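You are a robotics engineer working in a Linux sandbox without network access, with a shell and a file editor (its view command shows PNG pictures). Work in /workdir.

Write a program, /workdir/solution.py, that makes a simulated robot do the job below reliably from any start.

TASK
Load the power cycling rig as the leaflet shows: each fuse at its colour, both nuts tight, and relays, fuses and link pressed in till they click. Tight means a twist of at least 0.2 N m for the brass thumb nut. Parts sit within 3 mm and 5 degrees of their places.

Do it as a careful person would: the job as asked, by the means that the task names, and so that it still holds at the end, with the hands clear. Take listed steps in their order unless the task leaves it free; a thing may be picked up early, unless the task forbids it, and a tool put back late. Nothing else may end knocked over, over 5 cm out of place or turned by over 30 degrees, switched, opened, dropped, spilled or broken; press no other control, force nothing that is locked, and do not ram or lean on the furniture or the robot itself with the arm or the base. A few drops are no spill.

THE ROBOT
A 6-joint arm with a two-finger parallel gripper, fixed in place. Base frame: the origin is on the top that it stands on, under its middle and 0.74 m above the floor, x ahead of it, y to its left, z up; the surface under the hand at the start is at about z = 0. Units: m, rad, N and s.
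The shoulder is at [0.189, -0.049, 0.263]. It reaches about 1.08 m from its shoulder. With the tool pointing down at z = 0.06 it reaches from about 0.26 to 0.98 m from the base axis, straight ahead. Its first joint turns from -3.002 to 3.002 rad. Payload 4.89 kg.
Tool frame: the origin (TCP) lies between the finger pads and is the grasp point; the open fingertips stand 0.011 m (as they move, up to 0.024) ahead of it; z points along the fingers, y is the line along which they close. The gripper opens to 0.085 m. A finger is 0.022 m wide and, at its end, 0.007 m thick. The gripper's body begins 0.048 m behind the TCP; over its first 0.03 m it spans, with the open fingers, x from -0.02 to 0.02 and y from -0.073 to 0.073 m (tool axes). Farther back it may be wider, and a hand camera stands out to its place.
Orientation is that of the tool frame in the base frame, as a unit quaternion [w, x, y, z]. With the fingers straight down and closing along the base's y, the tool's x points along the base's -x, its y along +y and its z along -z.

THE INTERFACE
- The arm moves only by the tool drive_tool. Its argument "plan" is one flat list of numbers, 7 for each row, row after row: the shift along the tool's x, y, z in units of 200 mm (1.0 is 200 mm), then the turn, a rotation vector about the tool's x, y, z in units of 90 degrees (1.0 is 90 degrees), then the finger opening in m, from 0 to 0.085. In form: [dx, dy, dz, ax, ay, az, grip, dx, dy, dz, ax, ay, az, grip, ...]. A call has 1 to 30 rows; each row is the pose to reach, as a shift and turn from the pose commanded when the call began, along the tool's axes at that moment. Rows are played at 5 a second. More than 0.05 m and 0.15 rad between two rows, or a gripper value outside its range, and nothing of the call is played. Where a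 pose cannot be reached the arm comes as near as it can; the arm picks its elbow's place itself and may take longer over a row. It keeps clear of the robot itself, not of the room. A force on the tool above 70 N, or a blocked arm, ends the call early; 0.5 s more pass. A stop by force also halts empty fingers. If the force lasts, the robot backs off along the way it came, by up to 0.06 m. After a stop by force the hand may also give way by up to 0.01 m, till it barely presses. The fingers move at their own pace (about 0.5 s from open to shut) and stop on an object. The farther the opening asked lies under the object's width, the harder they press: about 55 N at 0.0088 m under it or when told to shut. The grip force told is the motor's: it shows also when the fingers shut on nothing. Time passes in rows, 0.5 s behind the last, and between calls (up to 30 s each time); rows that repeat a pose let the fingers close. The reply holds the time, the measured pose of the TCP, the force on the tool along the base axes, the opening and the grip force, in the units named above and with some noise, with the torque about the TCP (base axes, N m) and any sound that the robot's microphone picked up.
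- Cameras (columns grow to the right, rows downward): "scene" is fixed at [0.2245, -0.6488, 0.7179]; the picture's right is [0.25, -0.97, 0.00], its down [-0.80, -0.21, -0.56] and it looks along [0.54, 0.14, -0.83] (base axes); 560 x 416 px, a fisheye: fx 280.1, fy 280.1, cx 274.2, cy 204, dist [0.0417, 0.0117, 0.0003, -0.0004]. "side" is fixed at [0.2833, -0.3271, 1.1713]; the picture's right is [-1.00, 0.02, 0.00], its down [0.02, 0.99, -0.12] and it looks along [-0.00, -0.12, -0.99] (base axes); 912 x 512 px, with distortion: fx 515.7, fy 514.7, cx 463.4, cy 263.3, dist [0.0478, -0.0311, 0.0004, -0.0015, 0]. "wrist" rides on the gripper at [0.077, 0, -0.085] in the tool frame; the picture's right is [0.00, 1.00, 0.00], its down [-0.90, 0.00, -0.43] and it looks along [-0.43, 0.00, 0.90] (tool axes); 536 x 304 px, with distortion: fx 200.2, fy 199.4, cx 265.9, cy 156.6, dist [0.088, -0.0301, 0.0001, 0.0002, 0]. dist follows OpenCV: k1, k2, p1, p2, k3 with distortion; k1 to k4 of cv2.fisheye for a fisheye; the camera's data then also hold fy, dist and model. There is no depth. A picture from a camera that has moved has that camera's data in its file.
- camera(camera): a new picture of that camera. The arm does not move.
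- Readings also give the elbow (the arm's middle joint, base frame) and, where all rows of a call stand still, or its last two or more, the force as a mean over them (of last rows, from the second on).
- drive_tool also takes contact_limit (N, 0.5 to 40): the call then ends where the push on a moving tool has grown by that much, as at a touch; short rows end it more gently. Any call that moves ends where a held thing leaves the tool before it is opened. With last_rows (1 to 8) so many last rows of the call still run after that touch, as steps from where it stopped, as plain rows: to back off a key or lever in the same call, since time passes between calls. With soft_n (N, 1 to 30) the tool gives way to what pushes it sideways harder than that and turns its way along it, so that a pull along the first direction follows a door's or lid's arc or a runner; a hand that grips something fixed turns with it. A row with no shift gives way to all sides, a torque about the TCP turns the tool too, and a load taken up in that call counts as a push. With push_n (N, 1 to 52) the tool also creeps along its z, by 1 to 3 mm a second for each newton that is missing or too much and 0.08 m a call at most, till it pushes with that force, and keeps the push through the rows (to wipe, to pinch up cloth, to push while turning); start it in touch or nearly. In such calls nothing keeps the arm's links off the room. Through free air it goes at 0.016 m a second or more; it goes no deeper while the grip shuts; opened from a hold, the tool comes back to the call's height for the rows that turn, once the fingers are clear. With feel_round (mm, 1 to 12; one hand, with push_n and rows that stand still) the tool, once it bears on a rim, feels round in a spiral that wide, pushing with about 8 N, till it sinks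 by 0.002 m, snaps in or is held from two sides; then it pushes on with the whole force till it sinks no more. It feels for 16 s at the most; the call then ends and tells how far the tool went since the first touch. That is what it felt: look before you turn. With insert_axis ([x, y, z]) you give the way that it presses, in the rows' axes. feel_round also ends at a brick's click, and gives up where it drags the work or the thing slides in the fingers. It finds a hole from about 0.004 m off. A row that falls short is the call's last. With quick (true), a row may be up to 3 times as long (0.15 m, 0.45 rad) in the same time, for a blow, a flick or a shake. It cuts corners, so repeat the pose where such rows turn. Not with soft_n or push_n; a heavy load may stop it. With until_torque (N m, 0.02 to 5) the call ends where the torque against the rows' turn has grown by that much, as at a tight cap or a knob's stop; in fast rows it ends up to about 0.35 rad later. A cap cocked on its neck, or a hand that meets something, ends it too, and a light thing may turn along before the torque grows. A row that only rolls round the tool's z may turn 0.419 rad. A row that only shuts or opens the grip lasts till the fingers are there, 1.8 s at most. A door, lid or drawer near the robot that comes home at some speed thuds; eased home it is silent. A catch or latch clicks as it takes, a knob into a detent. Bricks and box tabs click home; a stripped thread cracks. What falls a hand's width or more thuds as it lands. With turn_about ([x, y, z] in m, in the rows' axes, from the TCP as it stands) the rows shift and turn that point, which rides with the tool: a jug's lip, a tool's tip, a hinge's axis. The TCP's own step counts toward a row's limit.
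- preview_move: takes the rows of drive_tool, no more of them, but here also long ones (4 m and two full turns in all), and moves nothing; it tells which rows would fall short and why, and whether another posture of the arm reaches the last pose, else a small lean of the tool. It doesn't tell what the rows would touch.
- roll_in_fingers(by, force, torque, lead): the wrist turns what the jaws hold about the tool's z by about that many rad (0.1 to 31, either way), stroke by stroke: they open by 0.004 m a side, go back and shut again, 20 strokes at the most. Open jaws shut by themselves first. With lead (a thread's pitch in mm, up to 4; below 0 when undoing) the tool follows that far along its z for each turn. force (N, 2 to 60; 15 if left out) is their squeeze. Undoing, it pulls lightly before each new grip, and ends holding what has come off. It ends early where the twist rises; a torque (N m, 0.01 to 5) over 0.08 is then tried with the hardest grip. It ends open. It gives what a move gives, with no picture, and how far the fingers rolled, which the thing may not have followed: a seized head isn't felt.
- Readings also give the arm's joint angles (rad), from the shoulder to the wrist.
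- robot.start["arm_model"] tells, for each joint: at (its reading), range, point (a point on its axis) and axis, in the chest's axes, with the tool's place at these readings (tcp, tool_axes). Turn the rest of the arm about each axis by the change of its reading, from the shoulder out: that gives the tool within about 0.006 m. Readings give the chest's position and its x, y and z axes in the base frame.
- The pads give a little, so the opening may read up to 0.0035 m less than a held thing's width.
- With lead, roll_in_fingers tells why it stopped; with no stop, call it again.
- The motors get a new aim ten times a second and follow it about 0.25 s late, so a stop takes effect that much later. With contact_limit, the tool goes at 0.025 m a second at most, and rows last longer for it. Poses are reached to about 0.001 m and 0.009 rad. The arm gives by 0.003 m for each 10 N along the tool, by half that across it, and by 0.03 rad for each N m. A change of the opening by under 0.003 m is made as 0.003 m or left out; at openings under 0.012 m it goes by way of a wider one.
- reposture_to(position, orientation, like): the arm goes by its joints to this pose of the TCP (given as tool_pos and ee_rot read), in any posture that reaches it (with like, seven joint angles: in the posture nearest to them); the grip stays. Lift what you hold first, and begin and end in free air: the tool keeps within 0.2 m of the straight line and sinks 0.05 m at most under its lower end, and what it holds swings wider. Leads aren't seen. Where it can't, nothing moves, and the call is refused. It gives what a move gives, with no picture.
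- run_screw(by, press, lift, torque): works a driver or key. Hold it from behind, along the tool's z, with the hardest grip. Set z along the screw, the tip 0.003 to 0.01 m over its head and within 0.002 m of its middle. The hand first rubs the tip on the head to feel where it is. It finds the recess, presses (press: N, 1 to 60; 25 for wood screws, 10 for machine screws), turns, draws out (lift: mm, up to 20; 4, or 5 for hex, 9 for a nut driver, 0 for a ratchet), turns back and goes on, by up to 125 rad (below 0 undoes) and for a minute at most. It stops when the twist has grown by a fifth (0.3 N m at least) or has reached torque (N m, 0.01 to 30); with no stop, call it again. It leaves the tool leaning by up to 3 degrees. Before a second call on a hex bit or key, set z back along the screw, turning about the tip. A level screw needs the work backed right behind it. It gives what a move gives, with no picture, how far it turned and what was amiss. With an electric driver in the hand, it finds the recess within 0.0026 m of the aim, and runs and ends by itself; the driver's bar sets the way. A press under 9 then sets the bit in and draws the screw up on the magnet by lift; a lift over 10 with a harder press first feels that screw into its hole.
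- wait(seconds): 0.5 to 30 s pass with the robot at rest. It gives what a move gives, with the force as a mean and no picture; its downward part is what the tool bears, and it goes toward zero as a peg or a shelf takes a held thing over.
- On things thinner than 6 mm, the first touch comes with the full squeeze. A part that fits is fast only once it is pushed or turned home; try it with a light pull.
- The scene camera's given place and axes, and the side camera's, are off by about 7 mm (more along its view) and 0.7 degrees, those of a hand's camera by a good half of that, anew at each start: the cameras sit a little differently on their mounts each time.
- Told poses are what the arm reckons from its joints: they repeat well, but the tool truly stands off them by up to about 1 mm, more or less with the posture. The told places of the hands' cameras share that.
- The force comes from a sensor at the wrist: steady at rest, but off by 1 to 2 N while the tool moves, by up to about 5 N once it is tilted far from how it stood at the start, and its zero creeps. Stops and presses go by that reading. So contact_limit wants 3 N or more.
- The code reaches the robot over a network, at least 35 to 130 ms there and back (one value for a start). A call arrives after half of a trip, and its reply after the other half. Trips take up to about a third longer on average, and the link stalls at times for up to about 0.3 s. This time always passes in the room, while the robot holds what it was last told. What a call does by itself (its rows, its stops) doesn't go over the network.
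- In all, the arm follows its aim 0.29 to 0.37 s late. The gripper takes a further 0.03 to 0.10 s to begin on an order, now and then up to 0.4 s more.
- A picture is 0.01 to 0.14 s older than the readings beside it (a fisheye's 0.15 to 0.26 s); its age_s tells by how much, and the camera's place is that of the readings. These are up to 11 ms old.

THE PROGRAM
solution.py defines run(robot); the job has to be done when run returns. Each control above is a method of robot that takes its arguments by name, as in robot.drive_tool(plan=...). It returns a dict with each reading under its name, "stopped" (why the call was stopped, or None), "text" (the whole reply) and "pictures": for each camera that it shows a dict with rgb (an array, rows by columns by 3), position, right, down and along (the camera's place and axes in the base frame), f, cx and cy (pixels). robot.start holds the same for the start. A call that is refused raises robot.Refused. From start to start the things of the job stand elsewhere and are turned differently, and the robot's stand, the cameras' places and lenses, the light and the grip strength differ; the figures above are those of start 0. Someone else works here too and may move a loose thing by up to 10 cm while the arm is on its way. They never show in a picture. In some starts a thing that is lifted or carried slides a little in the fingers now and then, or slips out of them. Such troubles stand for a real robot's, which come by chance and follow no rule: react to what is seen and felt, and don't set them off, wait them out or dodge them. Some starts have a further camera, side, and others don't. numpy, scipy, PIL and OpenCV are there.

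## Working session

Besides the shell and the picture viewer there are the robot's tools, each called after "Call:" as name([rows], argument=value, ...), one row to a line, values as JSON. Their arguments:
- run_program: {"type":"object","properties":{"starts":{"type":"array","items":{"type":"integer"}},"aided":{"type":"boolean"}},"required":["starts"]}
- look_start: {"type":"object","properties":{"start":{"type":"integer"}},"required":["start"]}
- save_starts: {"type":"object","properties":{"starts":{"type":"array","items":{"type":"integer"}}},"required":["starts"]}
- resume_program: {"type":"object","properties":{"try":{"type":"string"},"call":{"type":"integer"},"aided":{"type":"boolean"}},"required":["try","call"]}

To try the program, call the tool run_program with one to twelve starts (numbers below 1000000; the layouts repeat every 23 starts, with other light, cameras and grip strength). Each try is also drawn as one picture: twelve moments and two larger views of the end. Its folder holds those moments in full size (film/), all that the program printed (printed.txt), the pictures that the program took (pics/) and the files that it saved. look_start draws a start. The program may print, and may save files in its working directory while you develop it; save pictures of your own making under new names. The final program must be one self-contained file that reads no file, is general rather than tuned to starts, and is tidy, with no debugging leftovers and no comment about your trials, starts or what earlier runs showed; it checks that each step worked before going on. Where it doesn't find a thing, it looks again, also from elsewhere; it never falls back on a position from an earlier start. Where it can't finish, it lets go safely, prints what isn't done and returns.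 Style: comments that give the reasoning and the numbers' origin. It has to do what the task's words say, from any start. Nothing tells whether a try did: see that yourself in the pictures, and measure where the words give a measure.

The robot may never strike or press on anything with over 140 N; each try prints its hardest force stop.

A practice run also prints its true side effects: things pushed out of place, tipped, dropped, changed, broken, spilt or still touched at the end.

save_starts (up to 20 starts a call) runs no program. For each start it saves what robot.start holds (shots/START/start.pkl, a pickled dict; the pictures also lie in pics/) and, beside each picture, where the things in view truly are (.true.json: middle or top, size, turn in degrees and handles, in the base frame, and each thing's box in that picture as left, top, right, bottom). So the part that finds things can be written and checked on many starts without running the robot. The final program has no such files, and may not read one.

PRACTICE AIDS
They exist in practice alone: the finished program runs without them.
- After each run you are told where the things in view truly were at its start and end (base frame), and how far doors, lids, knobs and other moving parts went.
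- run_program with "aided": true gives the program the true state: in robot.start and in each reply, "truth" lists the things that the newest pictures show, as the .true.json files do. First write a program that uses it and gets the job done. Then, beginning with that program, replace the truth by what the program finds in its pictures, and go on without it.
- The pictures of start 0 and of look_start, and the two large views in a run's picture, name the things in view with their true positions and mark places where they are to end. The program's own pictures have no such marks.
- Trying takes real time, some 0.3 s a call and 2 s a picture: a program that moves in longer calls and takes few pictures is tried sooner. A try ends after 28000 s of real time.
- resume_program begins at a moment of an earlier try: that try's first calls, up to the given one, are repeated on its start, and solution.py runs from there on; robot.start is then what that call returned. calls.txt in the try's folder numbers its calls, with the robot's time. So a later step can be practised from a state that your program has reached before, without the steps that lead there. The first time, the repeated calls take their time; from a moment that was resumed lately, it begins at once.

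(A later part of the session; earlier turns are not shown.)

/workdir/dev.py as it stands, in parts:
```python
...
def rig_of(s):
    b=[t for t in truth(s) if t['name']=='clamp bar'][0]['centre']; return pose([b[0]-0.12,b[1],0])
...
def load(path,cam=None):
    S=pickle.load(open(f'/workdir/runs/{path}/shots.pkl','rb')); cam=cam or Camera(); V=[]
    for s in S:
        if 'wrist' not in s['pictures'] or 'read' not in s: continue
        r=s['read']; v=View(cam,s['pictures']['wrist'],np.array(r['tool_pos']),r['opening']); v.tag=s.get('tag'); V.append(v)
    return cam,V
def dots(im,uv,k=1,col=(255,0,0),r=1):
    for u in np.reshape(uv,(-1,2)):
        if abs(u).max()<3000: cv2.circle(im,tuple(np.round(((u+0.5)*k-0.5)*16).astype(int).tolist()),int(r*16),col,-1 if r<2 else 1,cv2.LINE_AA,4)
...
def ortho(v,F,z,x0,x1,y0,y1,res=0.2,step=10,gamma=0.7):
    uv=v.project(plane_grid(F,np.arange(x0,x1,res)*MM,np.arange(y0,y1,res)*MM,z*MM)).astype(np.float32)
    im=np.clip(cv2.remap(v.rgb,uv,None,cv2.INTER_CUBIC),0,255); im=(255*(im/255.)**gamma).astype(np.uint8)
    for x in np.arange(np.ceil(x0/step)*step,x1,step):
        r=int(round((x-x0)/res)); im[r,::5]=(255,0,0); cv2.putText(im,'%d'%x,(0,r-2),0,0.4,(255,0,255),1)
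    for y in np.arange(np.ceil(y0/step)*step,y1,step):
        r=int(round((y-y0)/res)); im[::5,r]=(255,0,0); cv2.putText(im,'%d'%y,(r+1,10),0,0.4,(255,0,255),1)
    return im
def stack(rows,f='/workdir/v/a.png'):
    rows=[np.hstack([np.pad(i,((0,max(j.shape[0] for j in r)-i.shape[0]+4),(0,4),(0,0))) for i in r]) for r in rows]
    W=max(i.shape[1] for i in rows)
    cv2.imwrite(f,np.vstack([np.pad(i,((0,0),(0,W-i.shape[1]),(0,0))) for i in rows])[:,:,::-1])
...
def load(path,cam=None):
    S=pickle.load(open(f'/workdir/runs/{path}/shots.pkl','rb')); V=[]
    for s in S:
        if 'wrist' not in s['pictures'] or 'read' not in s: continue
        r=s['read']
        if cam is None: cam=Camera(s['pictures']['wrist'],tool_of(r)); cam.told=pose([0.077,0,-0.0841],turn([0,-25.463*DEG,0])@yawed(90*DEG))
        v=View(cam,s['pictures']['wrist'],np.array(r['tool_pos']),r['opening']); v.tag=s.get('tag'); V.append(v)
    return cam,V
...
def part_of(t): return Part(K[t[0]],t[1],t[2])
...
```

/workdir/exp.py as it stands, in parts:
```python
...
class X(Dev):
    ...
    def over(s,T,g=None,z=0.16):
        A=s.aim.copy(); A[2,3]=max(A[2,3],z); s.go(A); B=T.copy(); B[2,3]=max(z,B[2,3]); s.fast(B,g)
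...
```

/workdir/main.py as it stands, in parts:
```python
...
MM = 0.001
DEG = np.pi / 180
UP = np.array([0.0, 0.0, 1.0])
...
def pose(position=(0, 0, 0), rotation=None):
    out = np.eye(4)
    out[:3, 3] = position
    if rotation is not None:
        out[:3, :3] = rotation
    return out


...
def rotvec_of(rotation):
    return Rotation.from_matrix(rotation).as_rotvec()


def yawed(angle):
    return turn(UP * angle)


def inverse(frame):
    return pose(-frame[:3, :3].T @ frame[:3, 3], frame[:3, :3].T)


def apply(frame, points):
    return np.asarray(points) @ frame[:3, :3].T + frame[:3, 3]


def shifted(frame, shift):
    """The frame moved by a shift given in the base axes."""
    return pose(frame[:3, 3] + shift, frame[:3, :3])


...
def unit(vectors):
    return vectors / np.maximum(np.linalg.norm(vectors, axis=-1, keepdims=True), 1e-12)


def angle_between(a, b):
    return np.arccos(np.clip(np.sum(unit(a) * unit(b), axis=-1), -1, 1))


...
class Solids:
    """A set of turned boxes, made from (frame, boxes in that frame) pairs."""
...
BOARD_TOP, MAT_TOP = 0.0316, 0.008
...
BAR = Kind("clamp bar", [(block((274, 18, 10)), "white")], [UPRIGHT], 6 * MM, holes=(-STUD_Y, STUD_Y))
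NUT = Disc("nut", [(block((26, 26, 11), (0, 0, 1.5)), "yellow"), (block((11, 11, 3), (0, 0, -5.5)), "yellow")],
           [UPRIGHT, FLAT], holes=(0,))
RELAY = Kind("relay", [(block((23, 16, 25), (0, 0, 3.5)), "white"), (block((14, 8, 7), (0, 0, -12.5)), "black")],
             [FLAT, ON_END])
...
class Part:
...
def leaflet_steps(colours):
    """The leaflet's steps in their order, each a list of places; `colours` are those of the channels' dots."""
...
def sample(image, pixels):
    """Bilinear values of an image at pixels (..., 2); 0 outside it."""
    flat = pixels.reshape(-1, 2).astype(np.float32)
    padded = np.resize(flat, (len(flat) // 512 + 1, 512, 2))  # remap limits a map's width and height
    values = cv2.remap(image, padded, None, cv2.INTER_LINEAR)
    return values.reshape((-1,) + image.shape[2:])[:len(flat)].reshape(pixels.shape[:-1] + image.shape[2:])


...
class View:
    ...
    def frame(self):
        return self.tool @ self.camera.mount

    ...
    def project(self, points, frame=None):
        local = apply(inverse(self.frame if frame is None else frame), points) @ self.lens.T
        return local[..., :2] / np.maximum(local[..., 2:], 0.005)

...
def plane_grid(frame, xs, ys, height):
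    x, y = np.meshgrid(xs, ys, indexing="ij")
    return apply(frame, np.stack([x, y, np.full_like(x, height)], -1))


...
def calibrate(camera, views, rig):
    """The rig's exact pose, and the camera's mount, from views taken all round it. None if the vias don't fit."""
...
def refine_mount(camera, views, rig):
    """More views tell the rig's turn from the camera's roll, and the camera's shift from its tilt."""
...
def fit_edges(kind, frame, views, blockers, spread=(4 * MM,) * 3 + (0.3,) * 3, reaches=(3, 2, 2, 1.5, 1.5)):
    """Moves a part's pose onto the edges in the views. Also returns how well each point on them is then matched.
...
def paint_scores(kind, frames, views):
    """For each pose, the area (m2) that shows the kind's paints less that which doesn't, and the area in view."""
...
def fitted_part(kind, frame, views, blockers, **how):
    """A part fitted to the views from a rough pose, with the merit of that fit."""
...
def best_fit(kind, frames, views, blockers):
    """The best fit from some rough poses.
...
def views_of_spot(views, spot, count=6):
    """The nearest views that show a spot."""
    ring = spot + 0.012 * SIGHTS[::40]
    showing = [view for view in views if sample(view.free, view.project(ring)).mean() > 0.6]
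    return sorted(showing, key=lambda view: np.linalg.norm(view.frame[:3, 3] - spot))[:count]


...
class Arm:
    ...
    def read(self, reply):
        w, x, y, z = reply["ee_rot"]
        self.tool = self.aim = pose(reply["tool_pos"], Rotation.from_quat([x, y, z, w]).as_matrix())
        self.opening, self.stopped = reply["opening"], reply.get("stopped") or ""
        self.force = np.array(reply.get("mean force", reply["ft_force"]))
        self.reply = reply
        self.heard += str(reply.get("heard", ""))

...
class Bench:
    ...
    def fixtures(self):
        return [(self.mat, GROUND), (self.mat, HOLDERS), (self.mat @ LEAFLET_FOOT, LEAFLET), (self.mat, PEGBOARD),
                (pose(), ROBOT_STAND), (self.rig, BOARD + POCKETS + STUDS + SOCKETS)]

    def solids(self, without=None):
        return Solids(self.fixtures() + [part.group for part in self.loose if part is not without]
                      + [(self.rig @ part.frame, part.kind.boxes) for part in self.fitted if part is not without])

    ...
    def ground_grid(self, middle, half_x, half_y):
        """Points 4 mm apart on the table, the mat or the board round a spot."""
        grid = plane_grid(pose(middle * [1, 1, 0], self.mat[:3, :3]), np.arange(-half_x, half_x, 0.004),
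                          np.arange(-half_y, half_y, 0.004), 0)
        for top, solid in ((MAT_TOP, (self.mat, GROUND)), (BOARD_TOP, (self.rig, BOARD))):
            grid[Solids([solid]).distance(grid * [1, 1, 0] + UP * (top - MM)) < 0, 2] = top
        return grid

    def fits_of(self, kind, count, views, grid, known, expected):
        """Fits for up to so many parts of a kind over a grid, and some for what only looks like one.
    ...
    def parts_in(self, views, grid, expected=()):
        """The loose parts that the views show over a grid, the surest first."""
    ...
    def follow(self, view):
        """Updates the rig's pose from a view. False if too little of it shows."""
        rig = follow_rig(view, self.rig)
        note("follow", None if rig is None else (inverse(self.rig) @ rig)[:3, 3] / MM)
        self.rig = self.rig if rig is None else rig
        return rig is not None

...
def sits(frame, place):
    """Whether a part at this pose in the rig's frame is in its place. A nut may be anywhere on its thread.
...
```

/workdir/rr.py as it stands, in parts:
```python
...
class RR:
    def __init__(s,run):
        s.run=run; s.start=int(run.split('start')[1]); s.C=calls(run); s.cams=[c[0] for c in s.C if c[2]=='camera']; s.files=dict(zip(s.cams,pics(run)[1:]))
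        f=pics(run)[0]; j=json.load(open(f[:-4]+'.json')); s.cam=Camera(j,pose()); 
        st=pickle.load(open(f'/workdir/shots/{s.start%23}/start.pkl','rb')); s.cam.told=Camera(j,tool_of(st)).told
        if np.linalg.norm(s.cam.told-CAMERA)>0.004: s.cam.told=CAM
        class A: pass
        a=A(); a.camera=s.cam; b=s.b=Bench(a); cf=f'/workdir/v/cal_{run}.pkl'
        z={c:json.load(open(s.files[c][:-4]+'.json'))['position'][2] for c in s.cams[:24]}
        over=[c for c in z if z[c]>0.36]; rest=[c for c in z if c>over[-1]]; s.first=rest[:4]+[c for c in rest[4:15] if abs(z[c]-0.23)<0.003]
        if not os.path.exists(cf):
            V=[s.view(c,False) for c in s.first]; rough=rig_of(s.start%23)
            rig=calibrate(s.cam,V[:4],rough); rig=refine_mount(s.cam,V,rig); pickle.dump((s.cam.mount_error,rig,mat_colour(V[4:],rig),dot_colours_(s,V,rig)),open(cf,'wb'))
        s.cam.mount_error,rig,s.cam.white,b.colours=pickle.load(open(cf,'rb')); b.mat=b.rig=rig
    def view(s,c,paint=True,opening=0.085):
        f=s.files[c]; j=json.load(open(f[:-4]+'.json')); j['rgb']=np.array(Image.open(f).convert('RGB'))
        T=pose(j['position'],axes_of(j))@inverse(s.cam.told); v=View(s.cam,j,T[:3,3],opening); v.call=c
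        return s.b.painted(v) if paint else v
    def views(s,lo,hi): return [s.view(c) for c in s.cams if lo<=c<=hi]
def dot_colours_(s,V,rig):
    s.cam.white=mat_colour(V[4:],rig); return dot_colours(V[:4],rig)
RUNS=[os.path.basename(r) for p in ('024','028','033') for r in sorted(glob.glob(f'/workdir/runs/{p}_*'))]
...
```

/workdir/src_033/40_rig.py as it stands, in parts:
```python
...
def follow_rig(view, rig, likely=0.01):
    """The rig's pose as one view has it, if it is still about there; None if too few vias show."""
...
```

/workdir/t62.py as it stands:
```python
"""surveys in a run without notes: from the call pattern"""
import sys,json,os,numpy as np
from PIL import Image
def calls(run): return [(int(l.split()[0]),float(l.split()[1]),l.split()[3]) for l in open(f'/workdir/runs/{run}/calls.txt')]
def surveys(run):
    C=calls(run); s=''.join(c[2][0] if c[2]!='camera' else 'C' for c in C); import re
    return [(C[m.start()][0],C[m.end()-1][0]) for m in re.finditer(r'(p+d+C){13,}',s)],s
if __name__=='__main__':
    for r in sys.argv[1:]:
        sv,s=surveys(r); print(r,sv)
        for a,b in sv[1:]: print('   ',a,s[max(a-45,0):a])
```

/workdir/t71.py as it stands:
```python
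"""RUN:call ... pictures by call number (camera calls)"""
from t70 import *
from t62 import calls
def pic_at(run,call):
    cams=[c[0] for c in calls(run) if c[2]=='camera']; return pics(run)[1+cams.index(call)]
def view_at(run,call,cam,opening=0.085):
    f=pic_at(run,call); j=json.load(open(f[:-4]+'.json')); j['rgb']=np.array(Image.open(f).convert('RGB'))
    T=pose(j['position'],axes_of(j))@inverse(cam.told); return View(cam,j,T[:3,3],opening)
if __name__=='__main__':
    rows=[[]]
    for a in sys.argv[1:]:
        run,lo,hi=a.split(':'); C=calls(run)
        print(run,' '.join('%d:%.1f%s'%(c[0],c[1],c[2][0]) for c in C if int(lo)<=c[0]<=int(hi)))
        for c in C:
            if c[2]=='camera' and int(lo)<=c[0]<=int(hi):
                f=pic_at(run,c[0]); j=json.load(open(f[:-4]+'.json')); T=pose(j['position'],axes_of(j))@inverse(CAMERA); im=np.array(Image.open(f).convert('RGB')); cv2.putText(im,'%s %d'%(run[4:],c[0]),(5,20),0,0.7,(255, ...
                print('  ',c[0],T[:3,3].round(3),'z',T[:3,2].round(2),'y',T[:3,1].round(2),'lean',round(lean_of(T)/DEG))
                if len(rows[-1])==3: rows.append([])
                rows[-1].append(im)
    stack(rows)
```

```bash
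cd /workdir && sed -i 's/z={c:json.load(open(s.files\[c\]\[:-4\]+".json"))//' rr.py && python3 - <<'EOF'
s=open('rr.py').read()
s=s.replace("over=[c for c in z if z[c]>0.36]; rest=[c for c in z if c>over[-1]]; s.first=rest[:4]+[c for c in rest[4:15] if abs(z[c]-0.23)<0.003]",
"wide=[c for c in z if abs(z[c]-0.23)<0.002]; w0=[c for c,d,e in zip(wide,wide[1:],wide[2:]) if s.cams.index(e)-s.cams.index(c)==2][0]; k=s.cams.index(w0); s.first=s.cams[k-4:k]+[c for c in s.cams[k:k+11] if c in wide]")
s=s.replace("s.cams[:24]","s.cams[:40]")
open('rr.py','w').write(s)
EOF
cat > t75.py <<'EOF'
from rr import *
R=RR('033_start139'); b=R.b; V=[R.view(c) for c in R.first]
t0=time.time(); P=b.parts_in(V,b.ground_grid(apply(b.mat,[0.07,0,0]),0.2,0.52)); print(len(P),[(p.kind.name,round(p.merit,2)) for p in P],time.time()-t0)
steps=leaflet_steps(b.colours); b.fitted=[Part(p.kind,p.frame) for s in steps[:2] for p in s]; pl=steps[2][0]
def detail(kind,f,views,S):
    f,m=fit_edges(kind,f,views,S); sc,ar=paint_scores(kind,f[None],views)[:,0]
    return 'edges %.2f n %d floor %d paint %.2f'%(m.mean(),len(m),0.17*len(kind.edges)*min(3,len(views)),sc/ar)
for lo,hi in((912,918),(921,927)):
    W=R.views(lo,hi); any(b.follow(v) for v in W); f=b.rig@pl.frame; p=best_fit(BAR,[f],W,b.solids()); print(lo,p.merit,((p.frame-f)[:3,3]/MM).round(1),detail(BAR,p.frame,W,b.solids()))
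f=b.mat@pose([0.119,0,0.0205],yawed(90*DEG))
Z=[c for c in R.cams if 460<c<880]
for k in range(len(Z)):
    v=R.view(Z[k]); d=np.linalg.norm(v.frame[:3,3]-f[:3,3]); inside=sample(v.free,v.project(apply(f,BAR.corners))).mean()
    if inside==1 and abs(v.frame[2,3]-0.25)>0.021: print(Z[k],'%.2f'%d,'%.2f'%fitted_part(BAR,f,[v],b.solids()).merit,end=' | ')
EOF
export OMP_NUM_THREADS=1 OPENBLAS_NUM_THREADS=1; time python3 t75.py; python3 -c "
from rr import *
for r in RUNS[-3:]: R=RR(r); print(r,R.first)
R=RR('033_start155'); print([round(json.load(open(R.files[c][:-4]+'.json'))['position'][2],2) for c in R.cams[:30]])"
```

```text
20 [('heat sink', np.float64(1.06)), ('heat sink', np.float64(1.02)), ('link', np.float64(0.97)), ('red fuse', np.float64(0.96)), ('module', np.float64(0.95)), ('heat sink', np.float64(0.95)), ('module', np.float64(0.94)), ('module', np.float64(0.93)), ('heat sink', np.float64(0.92)), ('green fuse', np.float64(0.92)), ('module', np.float64(0.88)), ('nut', np.float64(0.86)), ('nut', np.float64(0.85)), ('yellow fuse', np.float64(0.85)), ('relay', np.float64(0.8)), ('orange fuse', np.float64(0.77)), ('relay', np.float64(0.76)), ('relay', np.float64(0.67)), ('relay', np.float64(0.65)), ('clamp bar', np.float64(0.62))] 43.97248125076294
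912 0.5851581654584852 [ 0.7  0.  -0.1] edges 0.42 n 1266 floor 344 paint 0.33
921 0.5602794810602498 [ 0.3  2.1 -2.3] edges 0.38 n 1088 floor 344 paint 0.35
464 0.31 0.51 | 467 0.30 0.66 | 473 0.24 0.38 | 476 0.24 0.37 | 519 0.27 0.50 | 528 0.16 0.31 | 531 0.18 0.40 | 534 0.22 0.26 | 537 0.19 0.30 | 540 0.20 0.28 | 544 0.18 0.31 | 548 0.24 0.37 | 551 0.24 0.38 | 612 0.24 0.40 | 615 0.24 0.47 | 658 0.34 0.61 | 679 0.33 0.48 | 686 0.24 0.32 | 689 0.24 0.42 | 741 0.27 0.74 | 752 0.24 0.37 | 755 0.24 0.34 | 807 0.24 0.37 | 810 0.24 0.45 | 862 0.32 0.54 | 872 0.19 0.37 | 875 0.22 0.53 | 879 0.19 0.32 | 
real	0m59.298s
user	0m59.474s
sys	0m0.464s
Traceback (most recent call last):
  File "<string>", line 3, in <module>
    for r in RUNS[-3:]: R=RR(r); print(r,R.first)
                          ~~^^^
  File "/workdir/rr.py", line 14, in __init__
    wide=[c for c in z if abs(z[c]-0.23)<0.002]; w0=[c for c,d,e in zip(wide,wide[1:],wide[2:]) if s.cams.index(e)-s.cams.index(c)==2][0]; k=s.cams.index(w0); s.first=s.cams[k-4:k]+[c for c in s.cams[k:k+11] if c in wide]
                                                    ~~~~~~~~~~~~~~~~~~~~~~~~~~~~~~~~~~~~~~~~~~~~~~~~~~~~~~~~~~~~~~~~~~~~~~~~~~~~~~~~~~^^^
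IndexError: list index out of range
```

```bash
cd /workdir && sed -i 's/abs(z\[c\]-0.23)<0.002/abs(z[c]-0.23)<0.006/' rr.py && cat > t76.py <<'EOF'
from rr import *
R=RR('033_start139'); b=R.b
steps=leaflet_steps(b.colours); b.fitted=[Part(p.kind,p.frame) for s in steps[:2] for p in s]; pl=steps[2][0]
def detail(kind,f,views,S):
    f,m=fit_edges(kind,f,views,S,reaches=(1.5,)); sc,ar=paint_scores(kind,f[None],views)[:,0]
    return 'edges %.2f n %d paint %.2f %.0f'%(m.mean(),len(m),sc/ar,sc*1e6)
rows=[]
for lo,hi in((912,918),(921,927)):
    W=R.views(lo,hi); print([b.follow(v) for v in W[:1]]); f=b.rig@pl.frame
    G=[shifted(f,UP*r*MM) for r in (0,3,6)]+[f@pose(rotation=UPSIDE_DOWN)]
    for p in [fitted_part(BAR,g,W,b.solids()) for g in G]+[best_fit(BAR,G,W,b.solids())]:
        print(lo,'%.2f'%p.merit,((p.frame-f)[:3,3]/MM).round(1),(rotvec_of(f[:3,:3].T@p.frame[:3,:3])/DEG).round(1),detail(BAR,p.frame,W,b.solids()),sits(inverse(b.rig)@p.frame,pl))
    row=[]
    for v in W:
        im=big(v,1); E=BAR.edges; dots(im,v.project(apply(p.frame,E[:,:3])),1,r=0.4); row.append(im[:160])
    rows.append(row); rows.append([np.repeat(((v.maps['white'][:160,:,None].astype(float)+1)*127).astype(np.uint8),3,2) for v in W])
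stack(rows)
EOF
export OMP_NUM_THREADS=1 OPENBLAS_NUM_THREADS=1; python3 t76.py; python3 -c "
from rr import *
for r in RUNS[-3:]: R=RR(r); print(r,R.first)"
```

```text
[True]
912 0.51 [ 0.1  0.1 -1. ] [-0.5 -0.2  0.1] edges 0.35 n 1039 paint 0.32 1566 True
912 0.61 [-0.1  0.   4. ] [-8.   0.1  0.1] edges 0.42 n 1133 paint 0.37 1789 False
912 0.51 [-0.1  0.1  5.2] [-10.6   0.6   0. ] edges 0.34 n 1052 paint 0.41 1853 False
912 0.50 [ 0.1  0.1 -1. ] [179.5   0.1   0.3] edges 0.35 n 1035 paint 0.30 1497 True
912 0.66 [-0.1 -0.1  5.6] [-20.    0.2   0.3] edges 0.45 n 1170 paint 0.43 1995 False
[True]
921 0.54 [ 0.3  0.5 -1.8] [0.5 0.  0.2] edges 0.38 n 1085 paint 0.35 1799 True
921 0.53 [0.  0.8 3.7] [-7.5  1.  -0.1] edges 0.33 n 1281 paint 0.40 2013 False
921 0.63 [-0.5  0.6  5.5] [-8.8 -0.1  0.2] edges 0.43 n 1151 paint 0.40 2016 False
921 0.54 [ 0.3  0.5 -1.8] [-179.5   -0.4    0. ] edges 0.38 n 1087 paint 0.36 1827 True
921 0.63 [-0.5  0.6  5.5] [-8.8 -0.1  0.2] edges 0.43 n 1151 paint 0.40 2016 False
033_start155 [7, 10, 13, 16, 20, 23, 26, 29, 32, 35, 38, 41, 44, 47, 50]
033_start157 [7, 10, 13, 16, 20, 23, 26, 29, 32, 35, 38, 41, 44, 47, 50]
033_start159 [7, 10, 13, 16, 20, 23, 26, 29, 32, 35, 38, 41, 44, 47, 50]
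```

View /workdir/v/a.png

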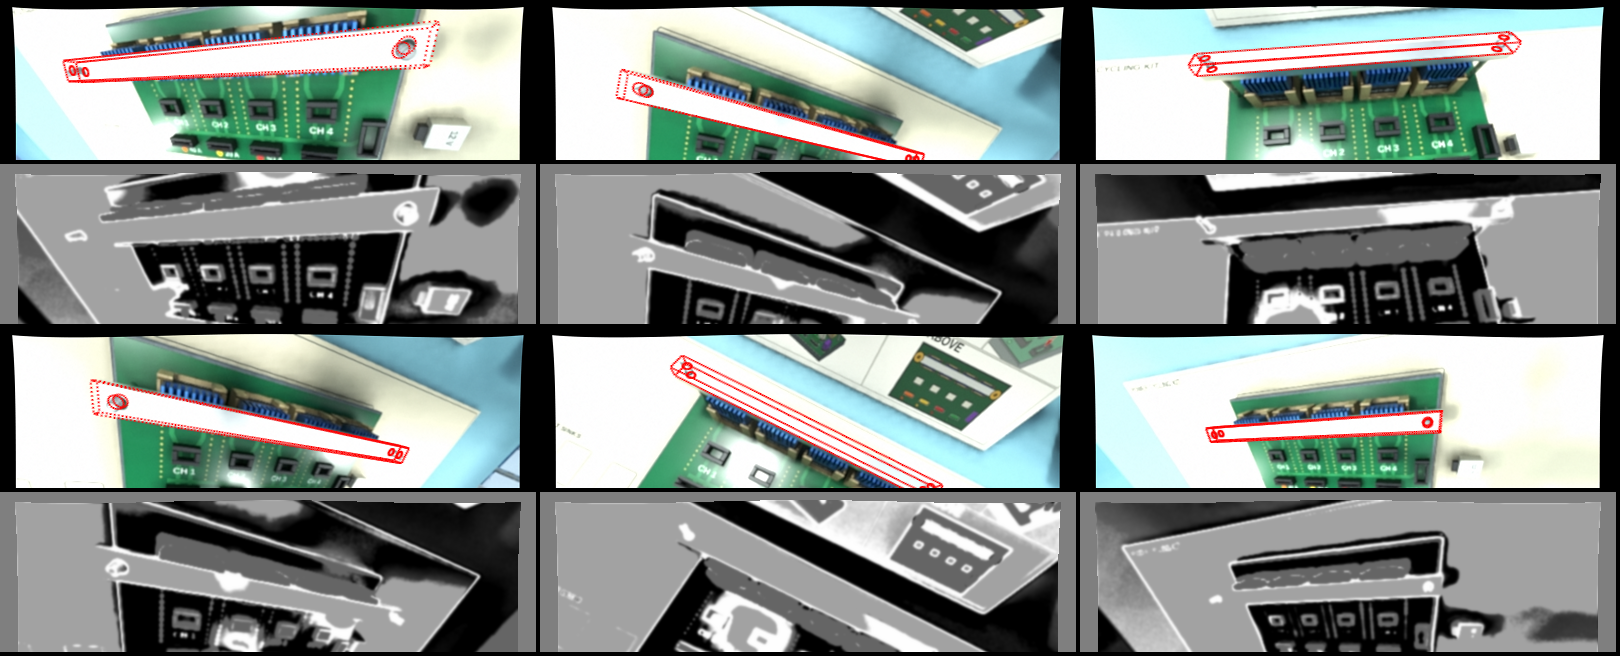

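```bash
cd /workdir && cat > t77.py <<'EOF'
from rr import *
def prof(R,W,f,kind=BAR):
    for v in W:
        E=kind.edges; eye=apply(inverse(f),v.frame[:3,3]); d=unit(eye-E[:,:3]); a,c=(d*E[:,6:9]).sum(1),(d*E[:,9:12]).sum(1)
        for sy in (-1,1):
            m=(np.abs(E[:,3])>0.9)&(np.abs(E[:,0])<0.1)&(np.sign(E[:,1])==sy)&(np.abs(E[:,1])>0.007)&(np.maximum(a,c)>0)&(np.minimum(a,c)<0)
            if not m.any(): continue
            P=apply(f,E[m,:3]); uv=v.project(P); t=unit(v.project(P+f[:3,0]*0.001)-uv); n=t[:,::-1]*[1,-1]
            n*=np.sign(((uv-v.project(apply(f,E[m,:3]*[1,0,0])))*n).sum(1))[:,None]
            o=np.arange(-3,4.1,0.5); c_=sample(v.rgb,uv[:,None]+o[:,None]*n[:,None])[...,0]
            print(v.call,sy,'dist %.2f'%np.linalg.norm(eye),np.median(c_,0).round().astype(int))
R=RR('033_start139'); b=R.b; pl=leaflet_steps(b.colours)[2][0]
W=R.views(912,927); b.follow(W[0]); prof(R,W,b.rig@pl.frame)
for run in ('033_start147','033_start145'):
    R=RR(run); b=R.b; r0=[c[0] for c in R.C if c[2].startswith('roll')][0]; W=[]
    for c in [c for c in R.cams if c<r0][-30:]:
        v=R.view(c); f=b.rig@pl.frame
        if sample(v.free,v.project(apply(f,BAR.corners))).min()>0 and fitted_part(BAR,f,[v],Solids(b.fixtures())).merit>0.6: W.append(v)
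    b.follow(W[0]); print(run); prof(R,W[:3],b.rig@pl.frame)
EOF
export OMP_NUM_THREADS=1 OPENBLAS_NUM_THREADS=1; python3 t77.py
```

```text
912 -1 dist 0.17 [255 255 255 254 254 253 245 217 182 142 115  98  86  76  69]
912 1 dist 0.17 [254 254 250 232 200 160 124  97  78  66  55  53  58  59  61]
915 -1 dist 0.19 [255 255 254 254 254 250 232 202 165 125  98  79  71  69  67]
915 1 dist 0.19 [249 231 201 173 146 120  97  77  60  45  38  35  34  36  36]
918 -1 dist 0.20 [75 74 74 74 72 69 63 56 49 44 39 39 38 36 35]
918 1 dist 0.20 [254 254 254 254 254 254 254 254 254 252 248 239 226 213 201]
921 -1 dist 0.18 [255 255 255 255 255 252 242 217 190 154 120 100  87  77  71]
921 1 dist 0.18 [227 198 163 136 115  95  77  62  47  36  31  27  26  28  29]
924 -1 dist 0.20 [193 150 113  90  78  73  69  61  55  45  42  38  37  38  37]
924 1 dist 0.20 [255 255 255 255 255 255 255 254 254 254 254 255 255 255 255]
927 -1 dist 0.24 [255 255 254 254 254 250 234 202 162 122  92  75  67  65  65]
927 1 dist 0.24 [254 247 229 196 162 133 111  91  74  63  59  56  54  52  51]
033_start147
342 -1 dist 0.18 [74 69 71 73 74 72 67 58 45 33 31 31 35 35 34]
342 1 dist 0.18 [254 254 254 254 255 255 254 254 254 255 255 255 255 255 255]
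345 -1 dist 0.19 [249 249 250 251 249 233 197 140  82  46  37  34  36  49  61]
345 1 dist 0.19 [101 101 103 102  99  88  67  43  24  13  12  14  14  14  16]
348 -1 dist 0.21 [237 237 237 237 235 215 173 117  72  49  43  40  35  31  30]
348 1 dist 0.21 [129 120 119 119 117 108  89  61  40  29  27  29  30  29  29]
033_start145
344 -1 dist 0.15 [81 62 61 63 64 62 55 41 24 17 17 18 19 23 23]
344 1 dist 0.15 [240 240 241 243 237 219 182 135  99  85  98 130 169 197 207]
347 -1 dist 0.18 [189 190 193 194 185 158 110  67  46  43  44  38  33  29  34]
347 1 dist 0.18 [97 96 94 94 93 90 80 63 38 21 15 14 14 15 15]
350 -1 dist 0.19 [220 221 223 227 230 215 167 106  61  38  36  37  43  52  59]
350 1 dist 0.19 [209 209 210 212 212 198 156 101  55  34  31  36  42  51  56]
```

```bash
cd /workdir && sed -n '/^def find_again/,$p;' src/40_rig.py | head -80; grep -n '^def ' src/40_rig.py; cat > t78.py <<'EOF'
from rr import *
for run,lo,hi in (('033_start139',912,945),('033_start147',342,348)):
    R=RR(run); b=R.b; print(run,R.cam.mount_error[:3]/MM,R.cam.mount_error[3:]/DEG,b.rig[:3,3],rotvec_of(b.rig[:3,:3])/DEG)
    for v in R.views(lo,hi):
        r=follow_rig(v,b.rig); print(v.call,None if r is None else (((inverse(b.rig)@r)[:3,3]/MM).round(2),(rotvec_of((inverse(b.rig)@r)[:3,:3])/DEG).round(2)))
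EOF
export OMP_NUM_THREADS=1 OPENBLAS_NUM_THREADS=1; python3 t78.py; cat runs/033_start139/pics/$(ls runs/033_start139/pics | grep wrist.json | sed -n 20p) | tr -d '\n ' | cut -c1-700
```

```text
def find_again(views, rig):
    """The rig's pose from several views, once the camera's mount is known. None if the vias don't fit.

    Where a fallen part hides the ends of their rows, a view alone may be several pitches off."""
    found, best = [spots(view) for view in views], (20 * len(views), None)
    for followed in [follow_rig(view, rig, likely=1.0) for view in views]:
        for pitches in range(-3, 4) if followed is not None else ():
            guess = level_step(followed, [pitches * VIA_PITCH, 0, 0, 0])
            tally = sum(via_tally(view, pixels, guess) for view, pixels in zip(views, found))
            if tally > best[0]:
                best = (tally, guess)
    return best[1]
3:def plane_grid(frame, xs, ys, height):
8:def find_board(view):
32:def spots(view):
47:def voted_pairs(view, found, rig, scales=(1.0,), likely=1.0):
69:def near_pairs(view, found, rig, within):
75:def level_step(rig, step):
79:def solve_mount(camera, views, pairs, rig):
94:def calibrate(camera, views, rig):
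117:def refine_mount(camera, views, rig):
126:def follow_rig(view, rig, likely=0.01):
144:def via_tally(view, found, rig):
152:def find_again(views, rig):
033_start139 [ 0.9772 -1.0117  7.2153] [-0.5128 -0.0349  0.2735] [ 0.3451 -0.5404 -0.0005] [ 0.      0.     -0.0672]
912 (array([-0.09, -0.23,  0.  ]), array([0.  , 0.  , 0.02]))
915 (array([-0.37, -0.35,  0.  ]), array([0.  , 0.  , 0.02]))
918 (array([-0.31, -0.42,  0.  ]), array([ 0.  ,  0.  , -0.01]))
921 (array([-0.15, -0.4 ,  0.  ]), array([0.  , 0.  , 0.02]))
924 (array([ 0.  , -0.49,  0.  ]), array([0.  , 0.  , 0.01]))
927 (array([ 0.01, -0.1 ,  0.  ]), array([ 0.  ,  0.  , -0.03]))
930 (array([0.14, 0.  , 0.  ]), array([0.  , 0.  , 0.02]))
933 (array([0.02, 0.17, 0.  ]), array([0.  , 0.  , 0.01]))
936 (array([-0.23, -0.14,  0.  ]), array([0.  , 0.  , 0.03]))
939 (array([-0.29, -0.27,  0.  ]), array([ 0.,  0., -0.]))
943 (array([0.3 , 0.05, 0.  ]), array([0.  , 0.  , 0.15]))
033_start147 [ 0.8804  1.0817 -3.9881] [ 0.078  -0.5129  0.1792] [ 0.2946 -0.4392 -0.0004] [0.     0.     0.0046]
342 (array([-0.19,  0.22,  0.  ]), array([0., 0., 0.]))
345 (array([ 0.08, -0.42,  0.  ]), array([0.  , 0.  , 0.02]))
348 (array([-0.09, -0.04,  0.  ]), array([0.  , 0.  , 0.07]))
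{"position":[0.206,-0.7096,0.226],"right":[0.5599,0.7856,0.2632],"down":[0.3884,-0.5295,0.7542],"along":[0.7319,-0.3201,-0.6016],"f":200.2,"cx":265.9,"cy":156.6,"fy":199.4,"dist":[0.088,-0.0301,0.0001,0.0002,0],"model":"radial","age_s":0.047}
```

```bash
cd /workdir && grep -n -B1 -A8 'HOLDERS =' src/10_model.py | cut -c1-140; cat > t79.py <<'EOF'
from rr import *
R=RR('033_start139'); b=R.b
steps=leaflet_steps(b.colours); b.fitted=[Part(p.kind,p.frame) for s in steps[:2] for p in s]
f=b.mat@pose([0.119,0,0.0205],yawed(90*DEG)); S=b.solids()
z={c:json.load(open(R.files[c][:-4]+'.json'))['position'][2] for c in R.cams if 455<c<880}
print(' '.join('%d:%.0f'%(c,h*1000) for c,h in z.items()))
EOF
export OMP_NUM_THREADS=1 OPENBLAS_NUM_THREADS=1; python3 t79.py
```

```text
49-           + [block((11, 34, 12), (FUSE_X, y, 37.6)) for y in CHANNELS] + [block((35, 17, 8), (30, 126, 35.6))])
50:HOLDERS = ([block((19, 25, 9), (100, y, 12.5)) for y in HOLDER_YS]
51-           + [block((11, 34, 13), (156, y, 14.5)) for y in HOLDER_YS]
52-           + [block((35, 17, 10), (173, 0, 13))] + [block((30, 9, 8), (120, y, 12)) for y in (-84.5, 84.5)])
53-GROUND = [block((3000, 3000, 100), (0, 0, -50)), block((316, 760, 58), (36, 0, -21))]  # table and mat
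54-# The leaflet, an A3 board, leans back by 30 degrees behind the mat. This slab holds it wherever it stands there.
55-LEAFLET_FOOT = pose([-0.132, 0, 0], turn([0, -29 * DEG, 0]))
56-LEAFLET = [block((100, 600, 300), (-50, 0, 150))]
57-PEGBOARD = [block((100, 3000, 2000), (-570, 0, 1000))]  # the bench's back wall
58-# No part gets into or behind the leaflet, nor far back beside it; but its pictures and edges pass for parts there.
464:226 467:179 470:245 473:205 476:196 479:202 482:204 486:250 489:249 492:250 495:250 498:250 501:251 504:250 507:250 510:250 513:250 516:250 519:197 522:228 525:227 528:157 531:189 534:189 537:180 540:212 544:175 548:204 551:197 554:201 557:204 560:260 563:260 566:260 569:260 572:260 575:260 578:260 582:259 585:260 588:260 591:259 594:260 597:260 600:260 603:205 606:225 609:253 612:205 615:197 618:201 621:204 625:271 628:270 631:270 634:270 637:270 640:270 643:269 646:270 649:270 652:270 655:270 658:223 661:237 664:213 667:194 670:186 673:194 676:231 679:224 682:233 686:204 689:197 692:201 695:204 698:270 701:270 704:270 707:270 710:270 713:270 716:270 720:270 723:270 726:270 729:270 732:270 735:270 738:269 741:207 744:209 748:184 752:204 755:196 758:201 761:205 765:270 768:270 771:270 774:270 777:270 780:270 783:270 786:270 789:270 792:270 795:270 798:216 801:228 804:238 807:204 810:196 813:201 816:205 819:271 822:270 825:270 828:270 831:270 834:270 837:270 841:270 844:269 847:270 850:269 853:270 856:270 859:269 862:224 866:207 869:190 872:173 875:219 879:168
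```

```bash
cd /workdir && cat > t80.py <<'EOF'
from rr import *
R=RR('033_start139'); b=R.b
steps=leaflet_steps(b.colours); b.fitted=[Part(p.kind,p.frame) for s in steps[:2] for p in s]
f=b.mat@pose([0.119,0,0.0205],yawed(90*DEG)); S=b.solids()
def say(p): return '%.2f%s r%.0f y%.0f'%(p.merit,((p.frame-f)[:3,3]/MM).round().astype(int),angle_between(p.frame[:3,2]*np.sign(p.frame[2,2]),UP)/DEG,np.degrees(np.arcsin(abs(p.frame[:3,0]@f[:3,1]))))
for lo,hi in ((130,180),(473,516),(548,600),(612,655),(686,738),(752,795),(807,859),(528,534),(537,544),(658,664),(667,673),(676,682),(872,879)):
    V=R.views(lo,hi); sh=views_of_spot(V,f[:3,3]); out='%d n%d tight %s best %s'%(lo,len(sh),say(fitted_part(BAR,f,sh,S,spread=(MM,)*3+(DEG,)*3)),say(best_fit(BAR,[f],sh,S)))
    grid=b.ground_grid(apply(b.mat,[0.07,0,0]),0.26,0.58) if len(V)>3 else b.ground_grid(f[:3,3],0.05,0.05)
    F=sorted(b.fits_of(BAR,1,V,grid,[],[]),key=lambda p:-p.merit); print(out,'| search',' ; '.join(say(p) for p in F[:3]),flush=True)
EOF
export OMP_NUM_THREADS=1 OPENBLAS_NUM_THREADS=1; time python3 t80.py
```

```text
130 n6 tight 0.60[-1  0  0] r2 y0 best 0.61[-1  0  0] r4 y0 | search 0.45[  1 -13   6] r12 y0 ; 0.38[3 0 4] r85 y0 ; 0.38[  4 -38   3] r86 y0
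473 n6 tight 0.38[ 0 -1  0] r0 y0 best 0.38[ 0 -1  0] r1 y0 | search 0.57[3 5 6] r16 y2 ; 0.56[4 3 5] r4 y1 ; 0.51[4 5 6] r3 y1
548 n6 tight 0.34[ 1  0 -1] r0 y0 best 0.35[ 1  0 -1] r0 y0 | search 0.51[ 7 -2  3] r83 y1 ; 0.51[3 5 7] r3 y1 ; 0.42[  6 -32   3] r84 y2
612 n6 tight 0.40[ 0 -1  0] r1 y0 best 0.40[ 0 -1  0] r2 y0 | search 0.60[ 2 -1  5] r29 y2 ; 0.60[2 3 5] r27 y2 ; 0.59[-235 -208  -14] r6 y0
686 n6 tight 0.32[ 1  0 -1] r0 y0 best 0.32[ 1  0 -1] r0 y0 | search 0.51[7 5 3] r83 y1 ; 0.48[3 4 7] r1 y1 ; 0.47[  2 -32   6] r10 y1
752 n6 tight 0.36[ 0 -1  0] r1 y0 best 0.36[ 0 -1  0] r1 y0 | search 0.51[6 6 4] r85 y1 ; 0.51[ -61 -372  -16] r9 y90 ; 0.51[ -61 -372  -16] r9 y90
807 n6 tight 0.35[ 0  0 -1] r1 y0 best 0.34[ 1  0 -1] r1 y0 | search 0.56[8 5 3] r82 y1 ; 0.48[  6 -43   3] r82 y1 ; 0.47[5 5 5] r83 y0
528 n3 tight 0.31[0 0 0] r0 y0 best 0.31[0 0 0] r1 y0 | search 0.49[ 2 -2  4] r81 y2 ; 0.49[ 2 -3  4] r81 y2 ; 0.40[ 2 -2  5] r23 y1
537 n3 tight 0.27[0 0 0] r0 y0 best 0.27[0 0 0] r1 y0 | search 0.64[-40  -6  -4] r84 y0 ; 0.40[-35 -55   3] r85 y0 ; 0.36[2 0 5] r15 y2
658 n2 tight 0.51[1 0 0] r1 y1 best 0.63[ 3 18 -1] r4 y1 | search 0.41[15 16 -2] r2 y0 ; 0.40[17 18 -3] r2 y4 ; 0.39[  0 -66   8] r5 y5
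667 n1 tight 0.43[0 0 0] r1 y0 best 0.56[-5 -5  6] r10 y3 | search 
676 n1 tight 0.53[0 0 0] r1 y0 best 0.59[1 4 0] r3 y1 | search 0.46[   9 -120    0] r87 y8 ; 0.40[  14 -138   -6] r14 y4 ; 0.11[-165    0   56] r2 y0
872 n3 tight 0.34[0 0 0] r0 y0 best 0.34[0 0 0] r1 y0 | search 0.47[2 6 3] r14 y1 ; 0.44[ 2 -3  2] r5 y2 ; 0.43[3 5 4] r4 y1
real	2m36.875s
user	2m36.907s
sys	0m0.528s
```

```bash
cd /workdir && cat > t81.py <<'EOF'
from rr import *
R=RR('033_start139'); b=R.b
f=b.mat@pose([0.119,0,0.0205],yawed(90*DEG)); rows=[]
for lo,hi in ((7,59),(130,180),(473,516),(548,600),(872,879)):
    V=views_of_spot(R.views(lo,hi),f[:3,3]); V=sorted(V,key=lambda v:-sample(v.free,v.project(apply(f,BAR.edges[:,:3]))).mean())[:2]; row=[]
    for v in V:
        im=ortho(v,b.mat,25.5,85,155,-160,160,res=0.42,step=1000,gamma=2.5); cv2.putText(im,str(v.call),(5,20),0,0.7,(255,0,0),2)
        for x in (110,128):
            for y in (-137,137): cv2.circle(im,(int((y+160)/0.42),int((x-85)/0.42)),2,(255,0,0),-1)
        row.append(im)
    rows.append(row)
stack(rows)
EOF
export OMP_NUM_THREADS=1 OPENBLAS_NUM_THREADS=1; time python3 t81.py
```

```text
real	0m5.749s
user	0m5.693s
sys	0m0.271s
```

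View /workdir/v/a.png

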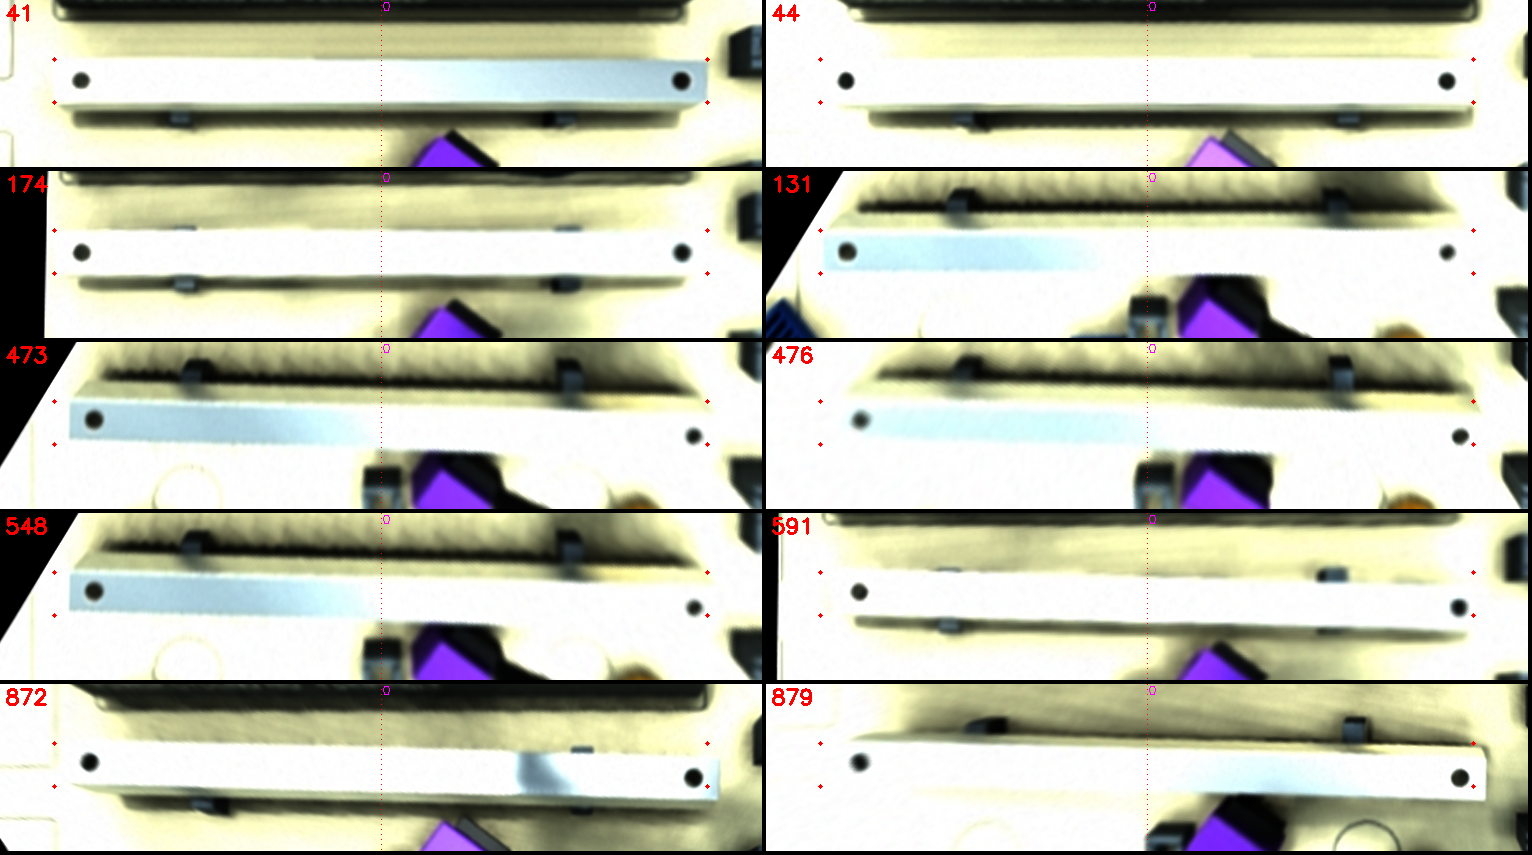

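```bash
cd /workdir && grep -n -A12 '^def ring_edges' src/10_model.py; grep -n 'fit_edges(' src/*.py | cut -c1-150; cp main.py main_033.py; cat > t82.py <<'EOF'
"""first survey of note-less runs, as it is and overexposed; usage: TAG burnt_share runs..."""
from rr import *
def brighten(R,share,blur=0):
    V=[R.view(c,False) for c in R.first[4:]]; b=R.b
    P=plane_grid(b.mat,np.arange(-110,190,6)*MM,np.r_[-370:-170:6,170:370:6]*MM,MAT_TOP).reshape(-1,3)
    col=np.concatenate([sample(v.rgb,v.project(P))[sample(v.free,v.project(P))>0] for v in V])
    R.gain=max(1,252/np.percentile(col[:,0],100*(1-share))); R.blur=blur
def survey(run,share):
    R=RR(run); b=R.b; ref_rig=b.rig
    if share:
        brighten(R,share,0.6); R.cam.mount_error=np.zeros(6); V=[R.view(c,False) for c in R.first]
        rig=calibrate(R.cam,V[:4],rig_of(R.start%23))
        if rig is None: return R,None,None
        b.rig=b.mat=refine_mount(R.cam,V,rig); col=dot_colours_(R,V,b.rig)
        if col!=b.colours: print('COLOURS',col)
    V=[R.view(c) for c in R.first]
    return R,b.parts_in(V,b.ground_grid(apply(b.mat,[0.07,0,0]),0.2,0.52)),ref_rig
if __name__=='__main__':
    tag,share=sys.argv[1],float(sys.argv[2])
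    for run in [r for r in RUNS if r.split('start')[1] in sys.argv[3:]] or RUNS:
        t0=time.time(); R,P,ref_rig=survey(run,share)
        if P is None: print(run,'NO CALIBRATION'); continue
        pickle.dump([(p.kind.name,p.frame,p.merit) for p in P],open(f'v/sv_{tag}_{run}.pkl','wb'))
        ref=[part_of(t) for t in pickle.load(open(f'v/sv_ref_{run}.pkl','rb'))]
        out='%s g%.2f n%d rig%.1f bar %s relays %s'%(run[9:],getattr(R,'gain',1),len(P),np.linalg.norm((R.b.rig-ref_rig)[:3,3])/MM,' '.join('%.2f'%p.merit for p in P if p.kind is BAR),' '.join('%.2f'%p.merit for p in P if p.kind is RELAY))
        for q in ref:
            c=[p for p in P if p.kind is q.kind]; d=[np.linalg.norm((p.frame-q.frame)[:3,3])/MM for p in c]
            if not c or min(d)>20: out+=' | no '+q.kind.name; continue
            p=c[np.argmin(d)]; an=min(np.linalg.norm(rotvec_of((p.frame@t)[:3,:3].T@q.frame[:3,:3])) for t in q.kind.twins)/DEG
            if min(d)>2.5 or an>10 and q.kind is not NUT: out+=' | %s d%.0f a%.0f'%(q.kind.name,min(d),an)
        for p in P:
            if not any(q.kind is p.kind and np.linalg.norm((p.frame-q.frame)[:3,3])<0.02 for q in ref): out+=' | GHOST %s %.2f'%(p.kind.name,p.merit)
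        print(out,flush=True)
EOF
python3 - <<'EOF'
s=open('/workdir/rr.py').read()
s=s.replace("""        T=pose(j['position']""","""        if getattr(s,'gain',1)>1: j['rgb']=np.clip((cv2.GaussianBlur(j['rgb'].astype(np.float32),(0,0),s.blur) if s.blur else j['rgb'])*s.gain,0,255).round().astype(np.uint8)
        T=pose(j['position']""")
open('/workdir/rr.py','w').write(s)
EOF
export OMP_NUM_THREADS=1 OPENBLAS_NUM_THREADS=1; SUB="139 140 143 145 147 148 150 152 153 155 157 159"; echo $SUB > sub.txt; time python3 t82.py ref 0 $SUB
```

```text
src/50_fit.py:36:def fit_edges(kind, frame, views, blockers, spread=(4 * MM,) * 3 + (0.3,) * 3, reaches=(3, 2, 2, 1.5, 1.5)):
src/50_fit.py:115:    frame, matched = fit_edges(kind, frame, views, blockers, **how)
src/50_fit.py:179:        frame, matched = fit_edges(part.kind, view.tool @ slid, [view], hand, spread)
src/80_job.py:103:        frame = fit_edges(part.kind, part.frame, views + [view] * 2, near, reaches=(2, 1.5, 1.5))[0]
139 g1.00 n20 rig0.0 bar 0.62 relays 0.80 0.76 0.67 0.65
140 g1.00 n20 rig0.0 bar 1.08 relays 0.99 0.95 0.93 0.79
143 g1.00 n20 rig0.0 bar 1.11 relays 1.01 0.95 0.94 0.85
145 g1.00 n20 rig0.0 bar 1.16 relays 1.04 0.97 0.96 0.80
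147 g1.00 n20 rig0.0 bar 1.03 relays 0.94 0.92 0.78 0.77
148 g1.00 n20 rig0.0 bar 0.98 relays 0.99 0.97 0.92 0.84
150 g1.00 n20 rig0.0 bar 1.11 relays 1.06 1.00 0.99 0.82
152 g1.00 n20 rig0.0 bar 1.11 relays 0.98 0.89 0.77 0.77
153 g1.00 n20 rig0.0 bar 1.05 relays 1.06 1.04 0.92 0.91
155 g1.00 n19 rig0.0 bar 1.04 relays 0.98 0.88 0.72
157 g1.00 n20 rig0.0 bar 0.97 relays 0.93 0.80 0.79 0.70
Still running in the background as job /tmp/bash_jobs.1000/2cd677b2b7ee (pid 25783).
```

```bash
cd /workdir && sleep 45; cat /tmp/bash_jobs.1000/2cd677b2b7ee/stdout | tail -1; grep -n -A10 'def ring_edges' src/*.py | cut -c1-150; export OMP_NUM_THREADS=1 OPENBLAS_NUM_THREADS=1; nohup python3 t82.py old 0.8 $(cat sub.txt) > o1.txt 2>&1 &
```

```text
159 g1.00 n20 rig0.0 bar 1.21 relays 1.04 1.01 0.99 0.79
src/05_solid.py:105:def ring_edges(centre, radius, up):
src/05_solid.py-106-    """The same rows for the rim of a round face that looks up (1) or down (-1)."""
src/05_solid.py-107-    for angle in spread_over(0, 2 * np.pi, min(2 * MM / radius, 0.3)):
src/05_solid.py-108-        out = np.array([np.cos(angle), np.sin(angle), 0])
src/05_solid.py-109-        yield (*(centre + radius * out), *np.cross(UP, out), *UP * up, *out * (radius > 4 * MM))
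src/05_solid.py-110-
src/05_solid.py-111-
src/05_solid.py-112-def disc_faces(radius, bottom, top, pitch):
src/05_solid.py-113-    """Rows of point, normal and area over a disc with a small hole."""
src/05_solid.py-114-    for ring in spread_over(3.5 * MM, radius, pitch / 1.5).tolist() + [radius]:
src/05_solid.py-115-        angles = spread_over(0, 2 * np.pi, pitch / ring)
```

```bash
cd /workdir && sleep 570; cat o1.txt
```

```text
139 g1.10 n14 rig0.0 bar  relays 0.67 | no heat sink | no orange fuse | no relay | no relay | no relay | no clamp bar
140 g1.46 n16 rig0.0 bar 0.61 relays  | no clamp bar | no relay | no relay | no relay | no relay | heat sink d4 a2 | GHOST clamp bar 0.61
143 g1.52 n14 rig0.0 bar  relays 0.69 | no module | no module | no clamp bar | module d3 a6 | heat sink d3 a2 | no relay | no relay | no relay
145 g1.62 n13 rig0.0 bar  relays  | no orange fuse | no clamp bar | no yellow fuse | no relay | no module | no relay | no relay | no relay | GHOST yellow fuse 0.83
147 g1.28 n15 rig0.0 bar  relays  | no clamp bar | no relay | no relay | no relay | no relay
148 g1.53 n13 rig0.0 bar  relays  | no red fuse | no relay | no clamp bar | no relay | no relay | no relay | no module
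COLOURS ('yellow', 'orange', 'red', 'green')
150 g1.54 n15 rig0.0 bar  relays  | no clamp bar | no relay | no relay | no relay | heat sink d3 a2 | heat sink d3 a3 | no relay
152 g1.50 n15 rig0.0 bar  relays 0.68 | no clamp bar | heat sink d3 a14 | heat sink d10 a2 | no module | no relay | no relay | no relay
153 g1.37 n15 rig0.0 bar  relays  | no relay | no clamp bar | no relay | no relay | no relay
COLOURS ('yellow', 'orange', 'red', 'green')
155 g1.29 n15 rig0.0 bar  relays  | no clamp bar | no relay | no relay | no relay
COLOURS ('yellow', 'orange', 'red', 'green')
157 g1.43 n14 rig0.0 bar  relays  | no module | no clamp bar | no relay | no relay | no relay | no relay
159 g1.62 n15 rig0.0 bar  relays  | no clamp bar | no relay | no relay | no relay | no relay
```

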